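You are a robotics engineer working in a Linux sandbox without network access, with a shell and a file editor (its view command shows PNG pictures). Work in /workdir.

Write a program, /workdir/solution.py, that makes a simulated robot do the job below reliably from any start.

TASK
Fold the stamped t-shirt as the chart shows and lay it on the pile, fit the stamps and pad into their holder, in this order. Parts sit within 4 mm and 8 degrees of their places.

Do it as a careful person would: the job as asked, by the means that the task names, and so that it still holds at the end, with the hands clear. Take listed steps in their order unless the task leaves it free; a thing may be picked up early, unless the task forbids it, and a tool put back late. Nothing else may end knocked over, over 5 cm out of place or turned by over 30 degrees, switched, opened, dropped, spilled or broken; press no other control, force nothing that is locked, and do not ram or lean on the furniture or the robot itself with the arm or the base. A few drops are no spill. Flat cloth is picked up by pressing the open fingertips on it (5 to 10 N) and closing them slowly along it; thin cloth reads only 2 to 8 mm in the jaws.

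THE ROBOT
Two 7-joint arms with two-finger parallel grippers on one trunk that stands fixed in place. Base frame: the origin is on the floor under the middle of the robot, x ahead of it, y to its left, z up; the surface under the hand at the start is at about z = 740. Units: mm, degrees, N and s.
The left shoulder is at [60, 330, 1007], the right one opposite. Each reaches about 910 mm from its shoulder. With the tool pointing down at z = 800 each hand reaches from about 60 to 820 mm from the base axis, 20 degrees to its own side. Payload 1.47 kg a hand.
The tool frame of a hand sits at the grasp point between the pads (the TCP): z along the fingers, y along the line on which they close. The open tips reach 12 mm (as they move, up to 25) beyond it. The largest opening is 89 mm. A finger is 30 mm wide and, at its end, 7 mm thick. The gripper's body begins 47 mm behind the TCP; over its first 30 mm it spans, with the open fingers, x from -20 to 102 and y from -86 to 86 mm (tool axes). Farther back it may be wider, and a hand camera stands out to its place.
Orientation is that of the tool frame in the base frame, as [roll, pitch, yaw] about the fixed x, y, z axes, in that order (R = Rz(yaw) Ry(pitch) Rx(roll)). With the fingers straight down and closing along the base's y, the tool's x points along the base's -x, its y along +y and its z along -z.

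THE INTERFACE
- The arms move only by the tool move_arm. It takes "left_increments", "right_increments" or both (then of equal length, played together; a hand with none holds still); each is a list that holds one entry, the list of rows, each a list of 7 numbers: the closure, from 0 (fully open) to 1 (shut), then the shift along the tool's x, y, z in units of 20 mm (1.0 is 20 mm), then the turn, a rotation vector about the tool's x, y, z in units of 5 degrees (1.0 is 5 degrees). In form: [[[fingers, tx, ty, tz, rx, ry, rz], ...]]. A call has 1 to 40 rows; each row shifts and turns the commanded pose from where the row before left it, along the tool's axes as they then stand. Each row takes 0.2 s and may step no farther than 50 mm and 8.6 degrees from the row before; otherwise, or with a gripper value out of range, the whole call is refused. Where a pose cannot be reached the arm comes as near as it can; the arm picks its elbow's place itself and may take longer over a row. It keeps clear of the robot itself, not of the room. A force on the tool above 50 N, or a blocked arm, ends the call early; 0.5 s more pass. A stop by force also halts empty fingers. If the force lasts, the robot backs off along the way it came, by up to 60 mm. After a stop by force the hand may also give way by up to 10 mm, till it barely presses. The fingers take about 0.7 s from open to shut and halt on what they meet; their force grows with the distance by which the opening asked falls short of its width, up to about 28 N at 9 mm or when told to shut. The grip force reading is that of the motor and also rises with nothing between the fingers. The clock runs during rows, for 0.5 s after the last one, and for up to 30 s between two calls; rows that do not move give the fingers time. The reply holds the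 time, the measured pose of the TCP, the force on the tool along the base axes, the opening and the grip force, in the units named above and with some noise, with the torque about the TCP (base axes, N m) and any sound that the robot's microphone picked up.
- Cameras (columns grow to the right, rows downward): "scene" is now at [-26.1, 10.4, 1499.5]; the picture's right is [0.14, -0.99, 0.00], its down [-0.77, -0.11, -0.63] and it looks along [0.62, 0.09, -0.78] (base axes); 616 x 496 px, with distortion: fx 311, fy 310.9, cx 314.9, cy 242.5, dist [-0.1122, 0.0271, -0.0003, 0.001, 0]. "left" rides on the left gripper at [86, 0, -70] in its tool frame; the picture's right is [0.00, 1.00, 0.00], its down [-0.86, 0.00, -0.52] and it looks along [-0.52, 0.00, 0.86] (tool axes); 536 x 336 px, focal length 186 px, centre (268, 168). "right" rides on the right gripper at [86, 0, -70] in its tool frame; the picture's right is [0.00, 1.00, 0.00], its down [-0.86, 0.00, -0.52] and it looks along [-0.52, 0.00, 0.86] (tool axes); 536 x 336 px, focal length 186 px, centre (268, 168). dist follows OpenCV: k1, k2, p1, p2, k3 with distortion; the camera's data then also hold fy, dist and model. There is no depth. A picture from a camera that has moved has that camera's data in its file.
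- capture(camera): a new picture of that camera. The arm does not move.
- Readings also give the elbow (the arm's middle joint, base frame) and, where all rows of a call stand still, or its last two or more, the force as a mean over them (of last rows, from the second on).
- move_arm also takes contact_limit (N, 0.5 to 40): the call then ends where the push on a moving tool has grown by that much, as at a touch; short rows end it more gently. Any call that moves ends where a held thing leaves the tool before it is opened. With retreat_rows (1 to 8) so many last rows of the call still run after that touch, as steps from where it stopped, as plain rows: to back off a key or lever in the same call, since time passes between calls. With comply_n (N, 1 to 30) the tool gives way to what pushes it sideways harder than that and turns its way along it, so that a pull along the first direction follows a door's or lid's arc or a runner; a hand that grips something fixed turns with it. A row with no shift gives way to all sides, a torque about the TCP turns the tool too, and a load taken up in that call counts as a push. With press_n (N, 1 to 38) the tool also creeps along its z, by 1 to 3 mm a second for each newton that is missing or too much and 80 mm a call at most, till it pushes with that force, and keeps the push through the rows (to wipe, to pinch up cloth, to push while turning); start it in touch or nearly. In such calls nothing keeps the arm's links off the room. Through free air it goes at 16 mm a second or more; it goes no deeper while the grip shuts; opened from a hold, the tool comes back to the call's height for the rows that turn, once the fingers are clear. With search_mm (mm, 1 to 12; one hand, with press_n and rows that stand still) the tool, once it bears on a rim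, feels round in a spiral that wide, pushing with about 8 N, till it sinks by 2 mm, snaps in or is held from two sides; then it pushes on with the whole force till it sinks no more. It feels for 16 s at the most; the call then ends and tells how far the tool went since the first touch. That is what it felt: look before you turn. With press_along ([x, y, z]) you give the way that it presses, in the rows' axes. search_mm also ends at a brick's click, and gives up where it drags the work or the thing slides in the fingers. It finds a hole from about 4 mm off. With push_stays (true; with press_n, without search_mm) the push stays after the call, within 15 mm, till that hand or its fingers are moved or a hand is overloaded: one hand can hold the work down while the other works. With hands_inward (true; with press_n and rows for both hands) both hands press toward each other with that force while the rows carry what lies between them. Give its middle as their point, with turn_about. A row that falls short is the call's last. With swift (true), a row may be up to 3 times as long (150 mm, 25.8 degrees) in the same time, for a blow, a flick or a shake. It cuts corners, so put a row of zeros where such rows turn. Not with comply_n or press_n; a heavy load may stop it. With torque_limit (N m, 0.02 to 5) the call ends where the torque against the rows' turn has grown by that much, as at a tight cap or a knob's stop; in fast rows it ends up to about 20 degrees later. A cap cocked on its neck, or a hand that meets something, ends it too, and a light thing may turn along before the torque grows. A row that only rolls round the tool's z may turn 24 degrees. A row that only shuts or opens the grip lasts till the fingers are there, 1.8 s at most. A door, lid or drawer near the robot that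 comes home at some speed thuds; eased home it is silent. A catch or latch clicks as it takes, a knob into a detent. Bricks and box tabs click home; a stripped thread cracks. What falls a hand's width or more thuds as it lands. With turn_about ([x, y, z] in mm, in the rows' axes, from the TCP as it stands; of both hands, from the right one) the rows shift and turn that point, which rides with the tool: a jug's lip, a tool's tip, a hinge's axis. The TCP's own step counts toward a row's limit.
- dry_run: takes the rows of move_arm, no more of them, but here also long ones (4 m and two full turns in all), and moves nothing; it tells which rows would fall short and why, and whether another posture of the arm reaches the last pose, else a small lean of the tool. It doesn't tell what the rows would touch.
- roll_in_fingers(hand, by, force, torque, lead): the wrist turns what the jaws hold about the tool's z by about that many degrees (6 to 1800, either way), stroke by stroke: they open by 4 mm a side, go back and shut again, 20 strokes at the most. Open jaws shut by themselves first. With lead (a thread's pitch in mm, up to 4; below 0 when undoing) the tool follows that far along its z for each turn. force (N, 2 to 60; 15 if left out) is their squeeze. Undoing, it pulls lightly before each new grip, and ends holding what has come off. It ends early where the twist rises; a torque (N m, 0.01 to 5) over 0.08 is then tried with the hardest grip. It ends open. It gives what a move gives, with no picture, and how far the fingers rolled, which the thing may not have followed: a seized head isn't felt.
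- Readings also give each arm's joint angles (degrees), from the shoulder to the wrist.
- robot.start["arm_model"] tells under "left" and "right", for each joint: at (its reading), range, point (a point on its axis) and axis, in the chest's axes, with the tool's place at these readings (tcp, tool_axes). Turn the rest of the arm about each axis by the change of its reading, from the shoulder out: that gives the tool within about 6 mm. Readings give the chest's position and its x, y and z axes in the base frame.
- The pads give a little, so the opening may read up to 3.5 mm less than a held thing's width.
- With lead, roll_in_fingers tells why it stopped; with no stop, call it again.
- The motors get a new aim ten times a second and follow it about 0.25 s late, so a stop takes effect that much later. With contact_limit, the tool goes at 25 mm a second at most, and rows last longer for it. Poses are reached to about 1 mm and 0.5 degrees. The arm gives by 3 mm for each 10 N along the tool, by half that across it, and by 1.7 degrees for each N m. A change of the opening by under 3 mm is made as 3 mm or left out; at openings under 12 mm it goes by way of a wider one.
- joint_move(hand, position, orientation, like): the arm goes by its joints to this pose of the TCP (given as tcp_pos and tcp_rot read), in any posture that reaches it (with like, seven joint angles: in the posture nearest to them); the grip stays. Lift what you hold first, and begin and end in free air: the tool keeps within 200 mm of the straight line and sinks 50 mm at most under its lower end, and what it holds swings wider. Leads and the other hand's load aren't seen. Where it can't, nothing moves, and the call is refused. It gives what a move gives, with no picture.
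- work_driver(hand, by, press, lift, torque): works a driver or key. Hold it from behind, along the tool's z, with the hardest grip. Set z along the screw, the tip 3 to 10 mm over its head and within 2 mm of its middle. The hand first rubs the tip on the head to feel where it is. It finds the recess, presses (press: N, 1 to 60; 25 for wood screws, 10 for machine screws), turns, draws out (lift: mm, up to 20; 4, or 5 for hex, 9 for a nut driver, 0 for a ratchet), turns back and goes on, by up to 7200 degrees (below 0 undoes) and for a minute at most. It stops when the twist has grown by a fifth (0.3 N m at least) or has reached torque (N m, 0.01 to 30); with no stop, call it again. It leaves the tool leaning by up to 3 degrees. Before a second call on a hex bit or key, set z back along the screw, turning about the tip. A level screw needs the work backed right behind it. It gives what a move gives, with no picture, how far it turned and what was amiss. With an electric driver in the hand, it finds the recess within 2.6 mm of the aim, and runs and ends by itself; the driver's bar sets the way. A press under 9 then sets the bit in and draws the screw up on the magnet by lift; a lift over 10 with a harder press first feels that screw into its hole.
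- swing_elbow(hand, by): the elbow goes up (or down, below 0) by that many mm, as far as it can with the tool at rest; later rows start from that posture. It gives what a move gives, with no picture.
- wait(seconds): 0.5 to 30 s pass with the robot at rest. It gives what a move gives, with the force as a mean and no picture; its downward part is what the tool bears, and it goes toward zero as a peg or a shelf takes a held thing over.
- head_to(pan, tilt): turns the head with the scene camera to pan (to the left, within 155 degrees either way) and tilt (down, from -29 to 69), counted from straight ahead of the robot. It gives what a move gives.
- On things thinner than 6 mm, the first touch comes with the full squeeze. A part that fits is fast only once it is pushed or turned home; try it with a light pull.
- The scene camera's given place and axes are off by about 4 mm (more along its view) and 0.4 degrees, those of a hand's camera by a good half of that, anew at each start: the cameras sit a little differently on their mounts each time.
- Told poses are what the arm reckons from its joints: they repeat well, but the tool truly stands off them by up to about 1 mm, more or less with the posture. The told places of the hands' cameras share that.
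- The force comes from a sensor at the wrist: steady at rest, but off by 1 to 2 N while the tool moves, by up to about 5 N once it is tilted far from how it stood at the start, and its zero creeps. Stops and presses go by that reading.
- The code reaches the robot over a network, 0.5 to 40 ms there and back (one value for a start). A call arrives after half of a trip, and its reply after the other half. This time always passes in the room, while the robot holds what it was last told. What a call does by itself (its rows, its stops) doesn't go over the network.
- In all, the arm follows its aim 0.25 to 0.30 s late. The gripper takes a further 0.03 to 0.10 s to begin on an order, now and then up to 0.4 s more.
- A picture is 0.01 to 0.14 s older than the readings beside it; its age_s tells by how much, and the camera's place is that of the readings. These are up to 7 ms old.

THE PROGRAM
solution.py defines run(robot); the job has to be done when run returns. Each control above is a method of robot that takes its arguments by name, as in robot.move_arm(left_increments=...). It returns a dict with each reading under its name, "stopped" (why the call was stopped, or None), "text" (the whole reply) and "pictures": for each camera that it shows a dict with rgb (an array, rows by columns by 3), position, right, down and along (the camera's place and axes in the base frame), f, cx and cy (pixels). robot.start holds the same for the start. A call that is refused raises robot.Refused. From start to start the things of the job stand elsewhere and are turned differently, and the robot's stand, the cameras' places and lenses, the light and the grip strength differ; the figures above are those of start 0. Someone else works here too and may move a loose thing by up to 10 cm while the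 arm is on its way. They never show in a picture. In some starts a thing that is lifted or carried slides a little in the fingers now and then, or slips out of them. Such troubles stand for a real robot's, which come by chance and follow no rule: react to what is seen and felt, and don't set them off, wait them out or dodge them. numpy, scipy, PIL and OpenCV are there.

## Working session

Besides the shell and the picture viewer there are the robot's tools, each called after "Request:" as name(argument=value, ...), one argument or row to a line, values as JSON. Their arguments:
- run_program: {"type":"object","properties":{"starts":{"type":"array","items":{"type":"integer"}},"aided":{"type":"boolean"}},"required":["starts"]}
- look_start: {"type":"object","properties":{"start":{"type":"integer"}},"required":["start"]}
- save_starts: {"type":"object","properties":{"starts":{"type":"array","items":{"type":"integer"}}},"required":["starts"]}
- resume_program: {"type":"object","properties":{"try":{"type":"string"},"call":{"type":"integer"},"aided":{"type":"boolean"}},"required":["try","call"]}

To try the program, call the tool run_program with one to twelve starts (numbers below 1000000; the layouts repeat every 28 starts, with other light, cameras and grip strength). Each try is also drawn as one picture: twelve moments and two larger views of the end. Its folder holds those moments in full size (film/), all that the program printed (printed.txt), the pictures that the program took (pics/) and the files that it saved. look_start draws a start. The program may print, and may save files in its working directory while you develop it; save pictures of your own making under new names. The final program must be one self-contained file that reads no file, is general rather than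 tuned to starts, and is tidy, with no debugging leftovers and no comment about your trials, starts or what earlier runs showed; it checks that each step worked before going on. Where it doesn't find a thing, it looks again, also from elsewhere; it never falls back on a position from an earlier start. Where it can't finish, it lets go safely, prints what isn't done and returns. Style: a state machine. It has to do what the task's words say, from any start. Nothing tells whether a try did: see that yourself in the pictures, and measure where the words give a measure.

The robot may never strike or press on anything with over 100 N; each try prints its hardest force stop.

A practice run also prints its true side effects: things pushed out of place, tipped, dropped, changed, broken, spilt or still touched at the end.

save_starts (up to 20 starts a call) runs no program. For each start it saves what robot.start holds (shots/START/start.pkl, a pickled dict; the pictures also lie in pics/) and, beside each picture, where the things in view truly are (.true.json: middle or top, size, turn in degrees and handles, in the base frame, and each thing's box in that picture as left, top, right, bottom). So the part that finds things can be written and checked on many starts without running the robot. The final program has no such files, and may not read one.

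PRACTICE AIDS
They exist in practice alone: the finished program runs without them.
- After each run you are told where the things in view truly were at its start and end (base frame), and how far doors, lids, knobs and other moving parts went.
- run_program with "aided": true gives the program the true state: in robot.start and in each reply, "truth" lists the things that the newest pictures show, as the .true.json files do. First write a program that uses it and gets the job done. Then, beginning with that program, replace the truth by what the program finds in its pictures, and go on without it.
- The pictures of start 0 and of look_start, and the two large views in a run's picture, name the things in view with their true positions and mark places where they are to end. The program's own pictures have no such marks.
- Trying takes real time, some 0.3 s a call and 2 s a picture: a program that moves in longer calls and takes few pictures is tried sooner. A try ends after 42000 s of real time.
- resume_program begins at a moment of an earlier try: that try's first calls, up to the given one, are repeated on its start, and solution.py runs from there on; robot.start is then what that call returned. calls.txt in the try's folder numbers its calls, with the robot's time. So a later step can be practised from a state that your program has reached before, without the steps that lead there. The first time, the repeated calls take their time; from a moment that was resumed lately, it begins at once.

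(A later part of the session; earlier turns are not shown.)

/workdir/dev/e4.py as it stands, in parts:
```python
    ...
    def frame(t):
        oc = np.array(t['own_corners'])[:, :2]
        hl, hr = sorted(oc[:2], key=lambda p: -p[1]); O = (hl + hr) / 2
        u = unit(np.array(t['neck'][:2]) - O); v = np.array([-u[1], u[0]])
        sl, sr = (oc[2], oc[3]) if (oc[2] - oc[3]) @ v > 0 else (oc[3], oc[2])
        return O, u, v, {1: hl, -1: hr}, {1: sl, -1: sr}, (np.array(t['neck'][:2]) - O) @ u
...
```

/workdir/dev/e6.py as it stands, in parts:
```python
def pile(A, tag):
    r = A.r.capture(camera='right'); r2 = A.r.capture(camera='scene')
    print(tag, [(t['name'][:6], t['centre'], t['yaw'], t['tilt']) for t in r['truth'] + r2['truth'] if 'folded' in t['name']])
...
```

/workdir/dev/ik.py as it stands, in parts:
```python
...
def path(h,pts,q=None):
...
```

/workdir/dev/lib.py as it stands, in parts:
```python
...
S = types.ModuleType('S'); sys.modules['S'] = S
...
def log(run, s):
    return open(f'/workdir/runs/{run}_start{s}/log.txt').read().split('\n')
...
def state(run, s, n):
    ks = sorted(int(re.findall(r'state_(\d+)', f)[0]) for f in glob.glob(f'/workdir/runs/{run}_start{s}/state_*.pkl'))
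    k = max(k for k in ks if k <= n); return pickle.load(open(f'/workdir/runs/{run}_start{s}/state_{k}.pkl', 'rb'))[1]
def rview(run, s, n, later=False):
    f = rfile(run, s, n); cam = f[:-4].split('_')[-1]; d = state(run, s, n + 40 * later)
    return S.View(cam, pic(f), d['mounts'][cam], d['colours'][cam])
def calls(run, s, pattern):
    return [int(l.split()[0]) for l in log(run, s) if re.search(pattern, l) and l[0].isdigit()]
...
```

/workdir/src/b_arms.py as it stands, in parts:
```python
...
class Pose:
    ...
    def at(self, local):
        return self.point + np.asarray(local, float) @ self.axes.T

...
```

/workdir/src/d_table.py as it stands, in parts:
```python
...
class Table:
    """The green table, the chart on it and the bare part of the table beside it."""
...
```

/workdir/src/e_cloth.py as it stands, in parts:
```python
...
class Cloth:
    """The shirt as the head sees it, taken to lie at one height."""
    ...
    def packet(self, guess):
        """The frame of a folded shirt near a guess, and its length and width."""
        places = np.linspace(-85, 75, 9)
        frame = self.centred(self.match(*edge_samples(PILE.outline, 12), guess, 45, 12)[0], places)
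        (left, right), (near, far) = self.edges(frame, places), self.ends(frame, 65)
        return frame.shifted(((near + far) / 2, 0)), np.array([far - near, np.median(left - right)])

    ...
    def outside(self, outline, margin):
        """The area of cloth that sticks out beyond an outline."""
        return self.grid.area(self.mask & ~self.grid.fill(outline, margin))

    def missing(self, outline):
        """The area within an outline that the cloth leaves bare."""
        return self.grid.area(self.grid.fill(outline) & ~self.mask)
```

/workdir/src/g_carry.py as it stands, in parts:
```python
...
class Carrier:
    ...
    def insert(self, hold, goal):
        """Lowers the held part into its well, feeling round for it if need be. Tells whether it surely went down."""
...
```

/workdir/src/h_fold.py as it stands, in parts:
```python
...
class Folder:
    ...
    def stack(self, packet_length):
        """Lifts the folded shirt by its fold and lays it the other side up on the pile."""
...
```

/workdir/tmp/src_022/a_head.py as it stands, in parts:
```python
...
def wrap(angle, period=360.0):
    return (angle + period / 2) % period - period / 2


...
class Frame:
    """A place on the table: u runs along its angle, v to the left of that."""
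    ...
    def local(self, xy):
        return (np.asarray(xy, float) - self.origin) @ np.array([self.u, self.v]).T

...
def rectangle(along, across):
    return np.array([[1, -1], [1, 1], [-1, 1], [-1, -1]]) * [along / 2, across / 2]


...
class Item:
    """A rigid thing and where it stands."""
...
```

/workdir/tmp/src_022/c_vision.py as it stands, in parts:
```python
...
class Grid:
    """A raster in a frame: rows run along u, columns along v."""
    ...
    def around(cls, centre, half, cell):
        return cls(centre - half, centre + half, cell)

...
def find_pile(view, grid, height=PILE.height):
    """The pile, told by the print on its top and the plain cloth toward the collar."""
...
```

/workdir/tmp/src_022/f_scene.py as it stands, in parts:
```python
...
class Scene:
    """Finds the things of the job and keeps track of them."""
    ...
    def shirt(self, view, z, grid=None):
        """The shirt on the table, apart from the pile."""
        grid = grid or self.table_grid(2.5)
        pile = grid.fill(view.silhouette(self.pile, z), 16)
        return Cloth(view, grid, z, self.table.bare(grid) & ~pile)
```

```bash
cd /workdir
cat > tmp/t23.py <<'E'
# packet and stack measures as the program could take them
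import sys; sys.path.insert(0,'/workdir/dev')
from lib import *
for d in sorted(glob.glob('/workdir/runs/0*_start*/log.txt')):
    run,s=re.findall(r'runs/(\d+)_start(\d+)',d)[0]
    if run not in sys.argv[1:]: continue
    ns=calls(run,s,'look_closely<stack.* PIC'); ms=calls(run,s,'inspect.* PIC')
    if not ns or not ms: continue
    n=ns[0]; st=state(run,s,n); v=rview(run,s,n); t=st['table']
    sc=S.Scene(None,None); sc.table=S.Table(t[0],t[1],t[2],S.Frame(*t[3]),t[4],None); sc.pile=S.Item(S.PILE,S.Frame(st['pile'][1],st['pile'][2]))
    g=S.Frame(*st['packet']); c=sc.shirt(v,760,S.Grid.around(g.origin,175,2.0)); f,size=c.packet(g)
    out=[size.round(),round(c.outside(f.at(S.rectangle(*size)),12)),round(c.missing(f.at(S.rectangle(*(size-30)))))]
    v=rview(run,s,ms[0]); grid=S.Grid.around(sc.pile.frame.origin,200,2.0); seen=S.find_pile(v,grid,S.STACK_HEIGHT)
    c=S.Cloth(v,grid,740+S.STACK_HEIGHT,np.True_)
    print(run,s,*out,'| print',seen and (sc.pile.frame.local(seen.frame.origin).round(),round(S.wrap(seen.frame.angle-sc.pile.frame.angle))),'out',[round(c.outside(sc.pile.outline,m)) for m in (10,15,25)])
E
python3 tmp/t23.py 017 022 | head -24
```

```text
017 364 [202. 180.] 28 40 | print (array([24.,  3.]), 2) out [24, 0, 0]
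017 367 [193. 164.] 0 0 | print (array([44.,  5.]), 3) out [1528, 604, 4]
017 371 [199. 162.] 156 60 | print (array([ 29., -11.]), -3) out [0, 0, 0]
017 373 [206. 170.] 0 0 | print (array([24., -5.]), -4) out [0, 0, 0]
017 379 [198. 152.] 0 28 | print (array([ 28., -18.]), 1) out [0, 0, 0]
017 383 [196. 170.] 0 0 | print (array([29., -8.]), -2) out [0, 0, 0]
017 385 [206. 166.] 0 0 | print (array([ 28., -10.]), 0) out [844, 520, 60]
017 387 [194. 174.] 0 0 | print (array([35., -4.]), -1) out [1620, 1072, 364]
017 391 [203. 181.] 0 0 | print (array([ 27., -10.]), -2) out [0, 0, 0]
022 396 [210. 168.] 0 0 | print (array([21., -6.]), -2) out [0, 0, 0]
022 398 [207. 174.] 0 0 | print (array([14.,  4.]), 6) out [8, 0, 0]
022 400 [211. 170.] 0 0 | print (array([16., -9.]), -6) out [0, 0, 0]
022 402 [216. 176.] 0 0 | print (array([22., -7.]), -2) out [0, 0, 0]
022 403 [213. 168.] 0 0 | print (array([17., -9.]), -4) out [0, 0, 0]
022 404 [204. 174.] 0 0 | print (array([22., -9.]), -3) out [0, 0, 0]
022 405 [208. 173.] 0 0 | print (array([25.,  7.]), 3) out [0, 0, 0]
022 409 [202. 172.] 0 0 | print (array([14.,  1.]), 1) out [0, 0, 0]
022 413 [199. 174.] 0 88 | print (array([12.,  1.]), 2) out [0, 0, 0]
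022 416 [201. 168.] 0 0 | print (array([23., -4.]), 0) out [0, 0, 0]
022 417 [215. 170.] 0 0 | print (array([19.,  3.]), 1) out [0, 0, 0]
```

```bash
cd /workdir && ls src dev && wc -l src/*.py
```

```text
dev:
base.py
e1.py
e2.py
e3.py
e4.py
e5.py
e6.py
ed.py
fake.py
g1.py
ik.py
lib.py
log.py
mkresume.py
replay.py
rigid.py
view.py
x1.py
x2.py
x3.py
x4.py

src:
a_head.py
b_arms.py
c_vision.py
d_table.py
e_cloth.py
f_scene.py
g_carry.py
g_pile.py
h_fold.py
i_job.py
  160 src/a_head.py
  269 src/b_arms.py
  330 src/c_vision.py
   74 src/d_table.py
  119 src/e_cloth.py
  242 src/f_scene.py
  241 src/g_carry.py
  166 src/g_pile.py
  241 src/h_fold.py
  183 src/i_job.py
 2025 total
```

```bash
cd /workdir && cat src/i_job.py
```

```text
# ---------------------------------------------------------------- the job

class State(Enum):
    SURVEY = 'find the things of the job'
    CLEAR = 'clear the work zone'
    OPEN_OUT = 'open the shirt out'
    FLATTEN = 'spread the shirt face down'
    FOLD_SIDES = 'fold the sides and sleeves in'
    FOLD_HEM = 'fold the hem up to the collar'
    FETCH_PILE = 'draw the pile up'
    STACK = 'lay the shirt on the pile'
    INSPECT = 'check the shirt on the pile'
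    RETURN_PILE = 'put the pile back'
    RETURN_HOLDER = 'put the holder back'
    FIT = 'fit the stamps and the pad'
    FEEL = 'check that stamps and pad sit in their wells'
    DONE = 'nothing'


# How often a state may be entered, and where to go on from it after that.
LIMITS = {
    State.SURVEY: (3, State.DONE),
    State.CLEAR: (18, State.RETURN_HOLDER),
    State.OPEN_OUT: (4, State.RETURN_HOLDER),
    State.FLATTEN: (8, State.RETURN_HOLDER),
    State.FOLD_SIDES: (10, State.RETURN_HOLDER),
    State.FOLD_HEM: (4, State.RETURN_HOLDER),
    State.FETCH_PILE: (6, State.RETURN_PILE),
    State.STACK: (3, State.RETURN_PILE),
    State.INSPECT: (4, State.RETURN_PILE),
    State.RETURN_PILE: (14, State.RETURN_HOLDER),
    State.RETURN_HOLDER: (8, State.FIT),
    State.FIT: (24, State.DONE),
    State.FEEL: (4, State.DONE),
}


class Job:
    """The state machine. Each state looks first, does one step if one is needed and names the next state."""

    def __init__(self, robot):
        self.arms = Arms(robot)
        self.eyes = Eyes(self.arms)
        self.scene = Scene(self.arms, self.eyes)
        self.carrier = Carrier(self.arms, self.eyes, self.scene)
        self.slider = Slider(self.arms, self.scene)
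        self.folder = Folder(self.arms, self.eyes, self.scene)
        self.visits = dict.fromkeys(State, 0)
        self.undone = []
        self.tries = dict.fromkeys((HOLDER, *PARTS), 0)

    def run(self, state=State.SURVEY):
        while state is not State.DONE:
            self.visits[state] += 1
            limit, following = LIMITS[state]
            if self.visits[state] > limit:
                self.undone.append(state.value)
                state = following
                continue
            try:
                self.arms.rest(*(hand for hand in HANDS if self.arms.askew(hand) > 80))
                state = getattr(self, state.name.lower())()
            except Trouble as trouble:
                print(f'Trying to {state.value}: {trouble}')
                with contextlib.suppress(Trouble):
                    self.arms.let_go()
        with contextlib.suppress(Trouble):
            self.arms.rest(*HANDS)
        print('Not done: ' + ', '.join(self.undone) if self.undone else 'Done.')

    def survey(self):
        self.scene.survey()
        return State.CLEAR

    def next_of(self, things):
        """The thing that was tried least often, so that one that fails does not hold up the others."""
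        item = min(things, key=lambda item: self.tries[item.shape])
        self.tries[item.shape] += 1
        return item

    def clear(self):
        scene = self.scene
        scene.find_lost()
        things = [item for item in (scene.holder, *scene.parts.values()) if scene.in_zone(item.outline).any()]
        if not things:
            return State.OPEN_OUT
        self.carrier.set_aside(self.next_of(things), ROOM.grown(scene.in_zone(ROOM.xy), 8))
        return State.CLEAR

    def open_out(self):
        self.folder.hem = None
        self.folder.open_out()
        return State.FLATTEN

    def flatten(self):
        folder = self.folder
        cloth = folder.look()
        laid = folder.find_hem(cloth)
        if not folder.hem:
            return State.OPEN_OUT
        if laid and folder.lies_flat(cloth, slack=10 + 9 * self.visits[State.FLATTEN]):
            folder.hem = cloth.centred(folder.hem, np.linspace(folder.hidden + 40, 220, 8))
            return State.FOLD_SIDES
        folder.flatten(cloth)
        return State.FLATTEN

    def fold_sides(self):
        folder = self.folder
        cloth = folder.look()
        if folder.uncovered(cloth, 120) > 2500:
            return State.FLATTEN
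        if any(step(cloth, hand) for step in (folder.fold_side, folder.tuck_in) for hand in HANDS):
            return State.FOLD_SIDES
        return State.FOLD_HEM

    def fold_hem(self):
        return State.FETCH_PILE if self.folder.fold_hem(self.folder.look()) else State.FOLD_HEM

    def fetch_pile(self):
        scene = self.scene
        station = Frame(np.array([max(scene.table.front + 115, 440), self.folder.packet.origin[1] - 215]), 180)
        if scene.sight_pile().frame.near(station, 35, 12):
            return State.STACK
        self.slider.draw(station)
        return State.FETCH_PILE

    def stack(self):
        folder = self.folder
        folder.packet, size = folder.look_closely(folder.packet.origin, 20, 175).packet(folder.packet)
        folder.stack(size[0])
        return State.INSPECT

    def inspect(self):
        scene = self.scene
        view = scene.close_view(scene.pile.top, 340, hand=RIGHT)
        seen = find_pile(view, Grid.around(scene.pile.frame.origin, 200, 2.0), STACK_HEIGHT)
        if seen:
            scene.cover = (seen.frame.local(scene.pile.frame.origin), scene.pile.frame.angle - seen.frame.angle)
        return State.RETURN_PILE

    def return_pile(self):
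        scene = self.scene
        if PILE not in scene.homes:
            return State.RETURN_HOLDER
        pile, home = scene.sight_pile().frame, scene.homes[PILE].frame
        if scene.cover and (stroke := self.slider.next_stroke(home)):
            self.slider.shove(*stroke)
        elif not scene.cover and not pile.near(home, 22, 14):
            self.slider.draw(home)
        else:
            return State.RETURN_HOLDER
        return State.RETURN_PILE

    def return_holder(self):
        self.scene.find_lost()
        holder = self.scene.holder
        if holder.frame.near(self.scene.home(holder).frame, 15, 8):
            return State.FIT
        self.carrier.bring(holder, self.scene.home(holder))
        return State.RETURN_HOLDER

    def fit(self):
        scene = self.scene
        scene.find_lost()
        scene.check_wells()
        loose = [item for shape, item in scene.parts.items() if shape not in scene.fitted]
        if not loose:
            return State.FEEL if len(scene.fitted) == len(PARTS) else State.FIT
        item = self.next_of(loose)
        if item.foot > TABLE and self.carrier.feel_seat(item):
            scene.fitted.add(item.shape)
        else:
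            self.carrier.bring(scene.parts[item.shape], scene.well(item.shape))
        return State.FIT

    def feel(self):
        scene = self.scene
        scene.fitted = {shape for shape in PARTS if self.carrier.feel_seat(scene.well(shape))}
        return State.DONE if len(scene.fitted) == len(PARTS) else State.FIT


def run(robot):
    Job(robot).run()
```

```bash
cd /workdir && cat src/a_head.py src/b_arms.py
```

```text
"""Fold the stamped t-shirt onto its pile, then fit the stamps and the ink pad into their holder.

The shirt needs both hands, so it is folded in a work zone that both arms reach. Whatever stands
in that zone is set aside first. The pile is drawn up to the folded shirt and pushed back with it.
Units are mm, degrees and N, in the base frame.
"""
import contextlib
import heapq
import itertools
import math
from dataclasses import dataclass, field, replace
from enum import Enum
from functools import cached_property

import cv2
import numpy as np
from scipy import ndimage, optimize
from scipy.spatial.transform import Rotation

TABLE = 740.0
LEFT, RIGHT = HANDS = ('left', 'right')
SIDE = {LEFT: 1, RIGHT: -1}
OTHER = {LEFT: RIGHT, RIGHT: LEFT}


class Trouble(Exception):
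    """A step did not work."""


# ---------------------------------------------------------------- plane geometry

def heading(angle):
    return np.array([math.cos(math.radians(angle)), math.sin(math.radians(angle))])


def bearing(vector):
    return math.degrees(math.atan2(vector[1], vector[0]))


def length(vector):
    return float(np.linalg.norm(vector))


def unit(vector):
    return np.asarray(vector, float) / max(length(vector), 1e-9)


def wrap(angle, period=360.0):
    return (angle + period / 2) % period - period / 2


def raised(xy, z):
    """Points of the plane, put at height z."""
    xy = np.asarray(xy, float)
    return np.concatenate([xy, np.broadcast_to(z, xy.shape[:-1])[..., None]], axis=-1)


@dataclass(frozen=True)
class Frame:
    """A place on the table: u runs along its angle, v to the left of that."""
    origin: np.ndarray
    angle: float = 0.0

    @property
    def u(self):
        return heading(self.angle)

    @property
    def v(self):
        return heading(self.angle + 90)

    def at(self, local):
        return self.origin + np.asarray(local, float) @ np.array([self.u, self.v])

    def local(self, xy):
        return (np.asarray(xy, float) - self.origin) @ np.array([self.u, self.v]).T

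    def shifted(self, local, turn=0.0):
        return Frame(self.at(local), self.angle + turn)

    def near(self, other, distance, turn):
        return length(self.origin - other.origin) < distance and abs(wrap(self.angle - other.angle)) < turn


def rectangle(along, across):
    return np.array([[1, -1], [1, 1], [-1, 1], [-1, -1]]) * [along / 2, across / 2]


def regular(sides, flats):
    radius = flats / 2 / math.cos(math.pi / sides)
    return np.array([radius * heading(360 * (k + 0.5) / sides) for k in range(sides)])


def edge_samples(outline, spacing):
    """Points along a counter-clockwise outline, with their outward normals."""
    points, normals = [], []
    for start, end in zip(outline, np.roll(outline, -1, axis=0)):
        count = max(1, round(length(end - start) / spacing))
        points += [start + (end - start) * (k + 0.5) / count for k in range(count)]
        normals += [heading(bearing(end - start) - 90)] * count
    return np.array(points), np.array(normals)


def gap_to(outline, points):
    """The least distance of these points from a polygon; below 0 inside it."""
    polygon = np.float32(outline)
    return min(-cv2.pointPolygonTest(polygon, (float(x), float(y)), True) for x, y in points)


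# ---------------------------------------------------------------- the things of the job

@dataclass(frozen=True, eq=False)
class Shape:
    """An upright prism. A grip is (angle of the closing line, width, middle)."""
    name: str
    outline: np.ndarray
    height: float
    period: int
    grips: tuple = ()
    well: tuple = ()


def grips_across(*widths):
    """Grips through the middle, on evenly spaced pairs of faces."""
    return tuple((180 * k / len(widths), width, (0, 0)) for k, width in enumerate(widths))


SQUARE = Shape('square stamp', rectangle(37, 37), 28, 90, grips_across(37, 37), (0.5, 31.0))
ROUND = Shape('round stamp', regular(36, 40), 28, 60, grips_across(40, 40, 40), (-58.0, 31.0))
HEXAGON = Shape('hexagon stamp', regular(6, 39), 28, 60, grips_across(39, 39, 39), (-58.0, -28.7))
OBLONG = Shape('oblong stamp', rectangle(28, 50), 28, 180, grips_across(28, 50), (0.3, -27.5))
PAD = Shape('ink pad', rectangle(48, 70), 22, 180, grips_across(48, 70), (56.5, -0.6))
PARTS = (SQUARE, ROUND, HEXAGON, OBLONG, PAD)
HOLDER = Shape('holder', rectangle(180, 124), 17, 360, ((90, 73.5, (0.5, -25.2)),))
WELL_DEPTH = 9.0
WELL_PLAY = 1.0
PILE_LENGTH, PILE_WIDTH, STACK_HEIGHT = 224.0, 186.0, 62.0
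PILE = Shape('pile', rectangle(PILE_LENGTH, PILE_WIDTH), 40, 360)
PRINT_MARKS = np.array([(u, v) for u in (0, -87) for v in (-66, -22, 22, 66)] + [(-45, v) for v in (-44, 0, 44)])
PLAIN_MARKS = np.array([(u, v) for u in (40, 70) for v in (-66, -22, 22, 66)])
HEM_WIDTH, SHIRT_LENGTH = 310.0, 430.0
CHART_HEIGHT, CHART_SLOPE = 265.0, 0.36


@dataclass(eq=False)
class Item:
    """A rigid thing and where it stands."""
    shape: Shape
    frame: Frame
    foot: float = TABLE

    @property
    def top(self):
        return raised(self.frame.origin, self.foot + self.shape.height)

    @property
    def outline(self):
        return self.frame.at(self.shape.outline)


# ---------------------------------------------------------------- the arms

SHOULDER = {hand: np.array([60.0, 330.0 * SIDE[hand], 1007.0]) for hand in HANDS}
REST_JOINTS = [-73.0, -10.0, 0.0, 138.0, 0.0, 52.0]
WRIST_BACK, WRIST_ASIDE, WRIST_REACH = 247.0, 76.0, 634.0
FULL_OPENING = 88.7
TIP = 24.0
CAMERA = np.array([86.0, 0.0, -70.0 - TIP])
BODY = np.array([*itertools.product((-15, 15), (-30, 30), (0,)), *itertools.product((-20, 102), (-86, 86), (-71,)),
                 *itertools.product((115,), (-45, 45), (-94,)), *itertools.product((-45, 45), (-45, 45), (-130, -250))])


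def tips_short(opening):
    """How far the fingertips draw back from their shut place at this opening."""
    swing = math.asin(max(opening / 2 - 8.9, 0) / 55)
    return max(TIP - (55 * math.cos(swing) - 30.0), 0.0)


@dataclass(frozen=True)
class Pose:
    """A hand, told by its shut fingertips.

    At yaw 0 the fingers close along y and the camera is on the robot's side. The lean is a level
    vector: the way in which the fingers point, and by how many degrees. An opening of None stays.
    """
    point: np.ndarray
    yaw: float
    lean: np.ndarray = field(default_factory=lambda: np.zeros(2))
    opening: float = None

    @cached_property
    def axes(self):
        leaning = Rotation.from_rotvec([self.lean[1], -self.lean[0], 0], degrees=True)
        return (leaning * Rotation.from_euler('yz', [180, self.yaw], degrees=True)).as_matrix()

    @property
    def tcp(self):
        return self.point - TIP * self.axes[:, 2]

    def at(self, local):
        return self.point + np.asarray(local, float) @ self.axes.T

    def moved(self, shift, **changes):
        return replace(self, point=self.point + np.asarray(shift, float), **changes)

    def lifted(self, by, **changes):
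        return self.moved([0, 0, by], **changes)

    def toward(self, goal, share):
        return Pose(self.point + (goal.point - self.point) * share, self.yaw + (goal.yaw - self.yaw) * share,
                    self.lean + (goal.lean - self.lean) * share, goal.opening)


def azimuth(hand, point):
    return bearing(point[:2] - SHOULDER[hand][:2])


def span(hand, point):
    """How far a place lies from a shoulder, as seen from above."""
    return length(point[:2] - SHOULDER[hand][:2])


def twist(hand, pose):
    """The roll of the wrist; its stops are near 0 and 360, with the camera toward the shoulder."""
    return (pose.yaw - azimuth(hand, pose.point)) % 360


def in_reach(hand, pose):
    along = pose.axes[:, 2]
    wrist = pose.tcp - WRIST_BACK * along - SHOULDER[hand]
    return length(wrist - WRIST_ASIDE * unit(wrist - (wrist @ along) * along)) < WRIST_REACH


def cramped(hand, pose):
    """Whether the wrist would come too near its shoulder."""
    return span(hand, pose.at((0, 0, -230))) < 210


def stretched(hand, pose, way=None):
    """The pose, leaning as far as it needs to be in reach: along the arm, or else along the given way."""
    way = heading(azimuth(hand, pose.point)) if way is None else way
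    way = -way if span(hand, pose.point) < 400 and cramped(hand, pose) else way
    for angle in range(0, 60, 2):
        leaning = replace(pose, lean=pose.lean + angle * way)
        if in_reach(hand, leaning) and (angle > 22 or not cramped(hand, leaning)):
            break
    return leaning


def squarely(hand, pose):
    """The pose, leaning as far as its reach needs, but only so that both fingertips stay level."""
    way = heading(pose.yaw)
    return stretched(hand, pose, way if way @ heading(azimuth(hand, pose.point)) > 0 else -way)


def looking(hand, target, distance, yaw):
    """The pose in which the hand's camera has a target in the part of its picture that the fingers leave free."""
    pose = Pose(target, yaw, opening=FULL_OPENING)
    for _ in range(4):
        point = target - pose.axes @ (CAMERA + distance * unit([-0.27, 0, 1]))
        pose = stretched(hand, Pose(point, yaw, opening=FULL_OPENING))
    return pose


class Arms:
    """Moves the hands through poses and keeps the newest readings."""

    def __init__(self, robot):
        self.robot = robot
        self.readings = robot.start
        self.asked = {hand: self.opening(hand) for hand in HANDS}
        self.resting = {LEFT: np.array([170.0, 730.0, 880.0]), RIGHT: np.array([170.0, -630.0, 880.0])}
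        self.clearance = lambda points: math.inf

    def call(self, control, **arguments):
        try:
            self.readings = getattr(self.robot, control)(**arguments)
        except self.robot.Refused as refusal:
            self.readings = self.robot.wait(seconds=0.5)
            raise Trouble(f'{control} was refused: {refusal}') from refusal
        return self.readings['stopped']

    def opening(self, hand):
        return self.readings[hand + '_opening']

    def pose(self, hand):
        axes = Rotation.from_euler('xyz', self.readings[hand + '_tcp_rot'], degrees=True).as_matrix()
        point = np.array(self.readings[hand + '_tcp_pos']) + TIP * axes[:, 2]
        lean = unit(axes[:2, 2]) * math.degrees(math.acos(min(1.0, -axes[2, 2])))
        upright = Pose(point, 0, lean).axes.T @ axes
        yaw = -bearing(upright[:2, 0])
        rolled = azimuth(hand, point) + 180 + SIDE[hand] * self.readings[hand + '_joint angles'][6]
        return Pose(point, rolled + wrap(yaw - rolled), lean, self.asked[hand])

    def next_pose(self, hand, last, goal, free):
        """The goal, leaning into reach and away from the chart.

        A free hand turns the long way round to avoid the wrist's stops; any other stays at the stop.
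        """
        facing, slack = azimuth(hand, goal.point), 2 if free else 100
        rolls = [roll for roll in twist(hand, goal) + np.array([-360, 0, 360]) if -slack < roll < 360 + slack]
        roll = np.clip(min(rolls, key=lambda roll: abs(facing + roll - last.yaw)), 6, 354)
        pose = stretched(hand, replace(goal, yaw=facing + roll,
                                       opening=last.opening if goal.opening is None else goal.opening))
        while self.clearance(pose.at(BODY[4:])) < 4 and pose.lean[0] < 34:
            pose = replace(pose, lean=pose.lean + [2, 0])
        return pose

    @staticmethod
    def rows(poses):
        rows = []
        for before, after in zip(poses, poses[1:]):
            axes = before.axes
            shift = axes.T @ (after.tcp - before.tcp) / 20
            turn = Rotation.from_matrix(axes.T @ after.axes).as_rotvec(degrees=True) / 5
            closure = np.clip(1 - after.opening / FULL_OPENING, 0, 1)
            rows.append([float(value) for value in (closure, *shift, *turn)])
        return rows

    @staticmethod
    def between(hand, last, goal, share, curved):
        """A pose on the straight way, or on a curve round the shoulder."""
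        pose = last.toward(goal, share)
        if not curved:
            return pose
        radius, angle = np.dot([1 - share, share], [(span(hand, end.point), azimuth(hand, end.point)) for end in (last, goal)])
        return replace(pose, point=raised(SHOULDER[hand][:2] + radius * heading(angle), pose.point[2]))

    def follow(self, ways, step=45.0, turn=8.0, curved=False, **options):
        """Takes each hand through its poses, both in step. Tells why it stopped, or None."""
        paths = {hand: [self.pose(hand)] for hand in ways}
        for index in range(max(len(way) for way in ways.values())):
            legs = {hand: (path[-1], self.next_pose(hand, path[-1], ways[hand][:index + 1][-1], curved))
                    for hand, path in paths.items()}
            count = max(math.ceil(max(length(goal.point - last.point) / step, 0.5,
                                      (abs(goal.yaw - last.yaw) + length(goal.lean - last.lean)) / turn))
                        for last, goal in legs.values())
            for hand, (last, goal) in legs.items():
                paths[hand] += [self.between(hand, last, goal, (k + 1) / count, curved) for k in range(count)]
        size = 40 if options.keys() & {'press_n', 'swift'} else 16
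        for first in range(0, max(len(path) for path in paths.values()) - 1, size):
            parts = {hand: path[first:first + size + 1] for hand, path in paths.items()}
            self.asked.update({hand: part[-1].opening for hand, part in parts.items()})
            stopped = self.call('move_arm', **options,
                                **{hand + '_increments': [self.rows(part)] for hand, part in parts.items()})
            if stopped:
                return stopped
        for hand, path in paths.items():
            if 'press_n' not in options and length(self.pose(hand).point - path[-1].point) > 25:
                return f'the {hand} hand fell short'
        return None

    def move(self, ways, **options):
        stopped = self.follow(ways, **options)
        if stopped:
            raise Trouble(stopped)

    def way_to(self, hand, goal, height):
        """Poses that lead to a goal at a safe height, drawn in toward the robot as far as the chart needs."""
        start, end = (pose.lifted(max(height - pose.point[2], 0)) for pose in (self.pose(hand), goal))
        end = self.next_pose(hand, start, end, True)
        for back in (0, 60, 130, 220):
            drawn_in = [pose.moved([-np.clip(pose.point[0] - 250, 0, back), 0, 0]) for pose in (start, end) if back]
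            way = [start, *drawn_in, end]
            if all(self.clearance(self.between(hand, last, following, share, True).at(BODY)) > 0
                   for last, following in zip(way, way[1:]) for share in np.linspace(0.1, 0.9, 9)):
                break
        return way + [goal]

    def travel(self, goals, height=TABLE + 110):
        """Brings empty hands briskly to their goals."""
        self.move({hand: self.way_to(hand, goal, height) for hand, goal in goals.items()},
                  step=70, turn=18, curved=True, swift=True)

    def askew(self, hand):
        """How far the arm's links have rolled out of their upright plane."""
        return np.abs(self.readings[hand + '_joint angles'])[[2, 4]].max()

    def rest(self, *hands):
        """Takes hands out of the way and out of the head's view, and sets their elbows upright.

        A hand that stands under the other arm first comes out sideways.
        """
        goals, (near, far) = {}, sorted(HANDS, key=lambda hand: self.pose(hand).point[0])
        ahead, aside, _ = self.pose(far).point - self.pose(near).point
        if near in hands and ahead > 150 and abs(aside) < 150:
            self.follow({near: [self.pose(near).moved([0, 130 * SIDE[near], 0])]})
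        for hand in hands:
            now, point = self.pose(hand), self.resting[hand]
            if length(now.point - point) > 20:
                goals[hand] = Pose(point, azimuth(hand, point) + np.clip(now.yaw - azimuth(hand, now.point), 60, 300))
        if goals:
            self.travel(goals)
        for hand in hands:
            if self.askew(hand) > 25:
                with contextlib.suppress(Trouble):
                    self.call('joint_move', hand=hand, position=self.readings[hand + '_tcp_pos'],
                              orientation=self.readings[hand + '_tcp_rot'],
                              like=REST_JOINTS + [float(SIDE[hand] * (twist(hand, self.pose(hand)) - 180))])

    def lift_off(self, hand, height):
        """Raises an empty hand. A first call may end where the fingers part from something soft."""
        way = {hand: [self.pose(hand).lifted(height)]}
        if self.follow(way, step=16):
            self.move(way, step=16)

    def touch_down(self, hand, depth, force):
        """Lowers the hand until it meets something; tells whether it did."""
        return bool(self.follow({hand: [self.pose(hand).lifted(-depth)]}, step=4, contact_limit=force))

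    def grip(self, hand, opening):
        self.move({hand: [replace(self.pose(hand), opening=opening)]})

    def let_go(self):
        """Sets down what the hands hold, opens them and takes them clear of the table and of the other arm."""
        for hand in HANDS:
            if self.asked[hand] == 0 and self.opening(hand) > 15:
                self.touch_down(hand, self.pose(hand).point[2] - TABLE, 4)
            if self.asked[hand] == 0:
                opening = np.clip(self.opening(hand) + 16, 44, FULL_OPENING)
                self.follow({hand: [replace(self.pose(hand), opening=opening)]})
        self.follow({hand: [self.pose(hand).lifted(max(TABLE + 110 - self.pose(hand).point[2], 0))] for hand in HANDS},
                    step=20)
        self.follow({hand: [replace(self.pose(hand), opening=60)] * 3 for hand in HANDS})
        for hand in HANDS:
            if span(OTHER[hand], self.pose(hand).point) < 330:
                self.follow({hand: [self.pose(hand).moved([100, 100 * SIDE[hand], 0])]})
```

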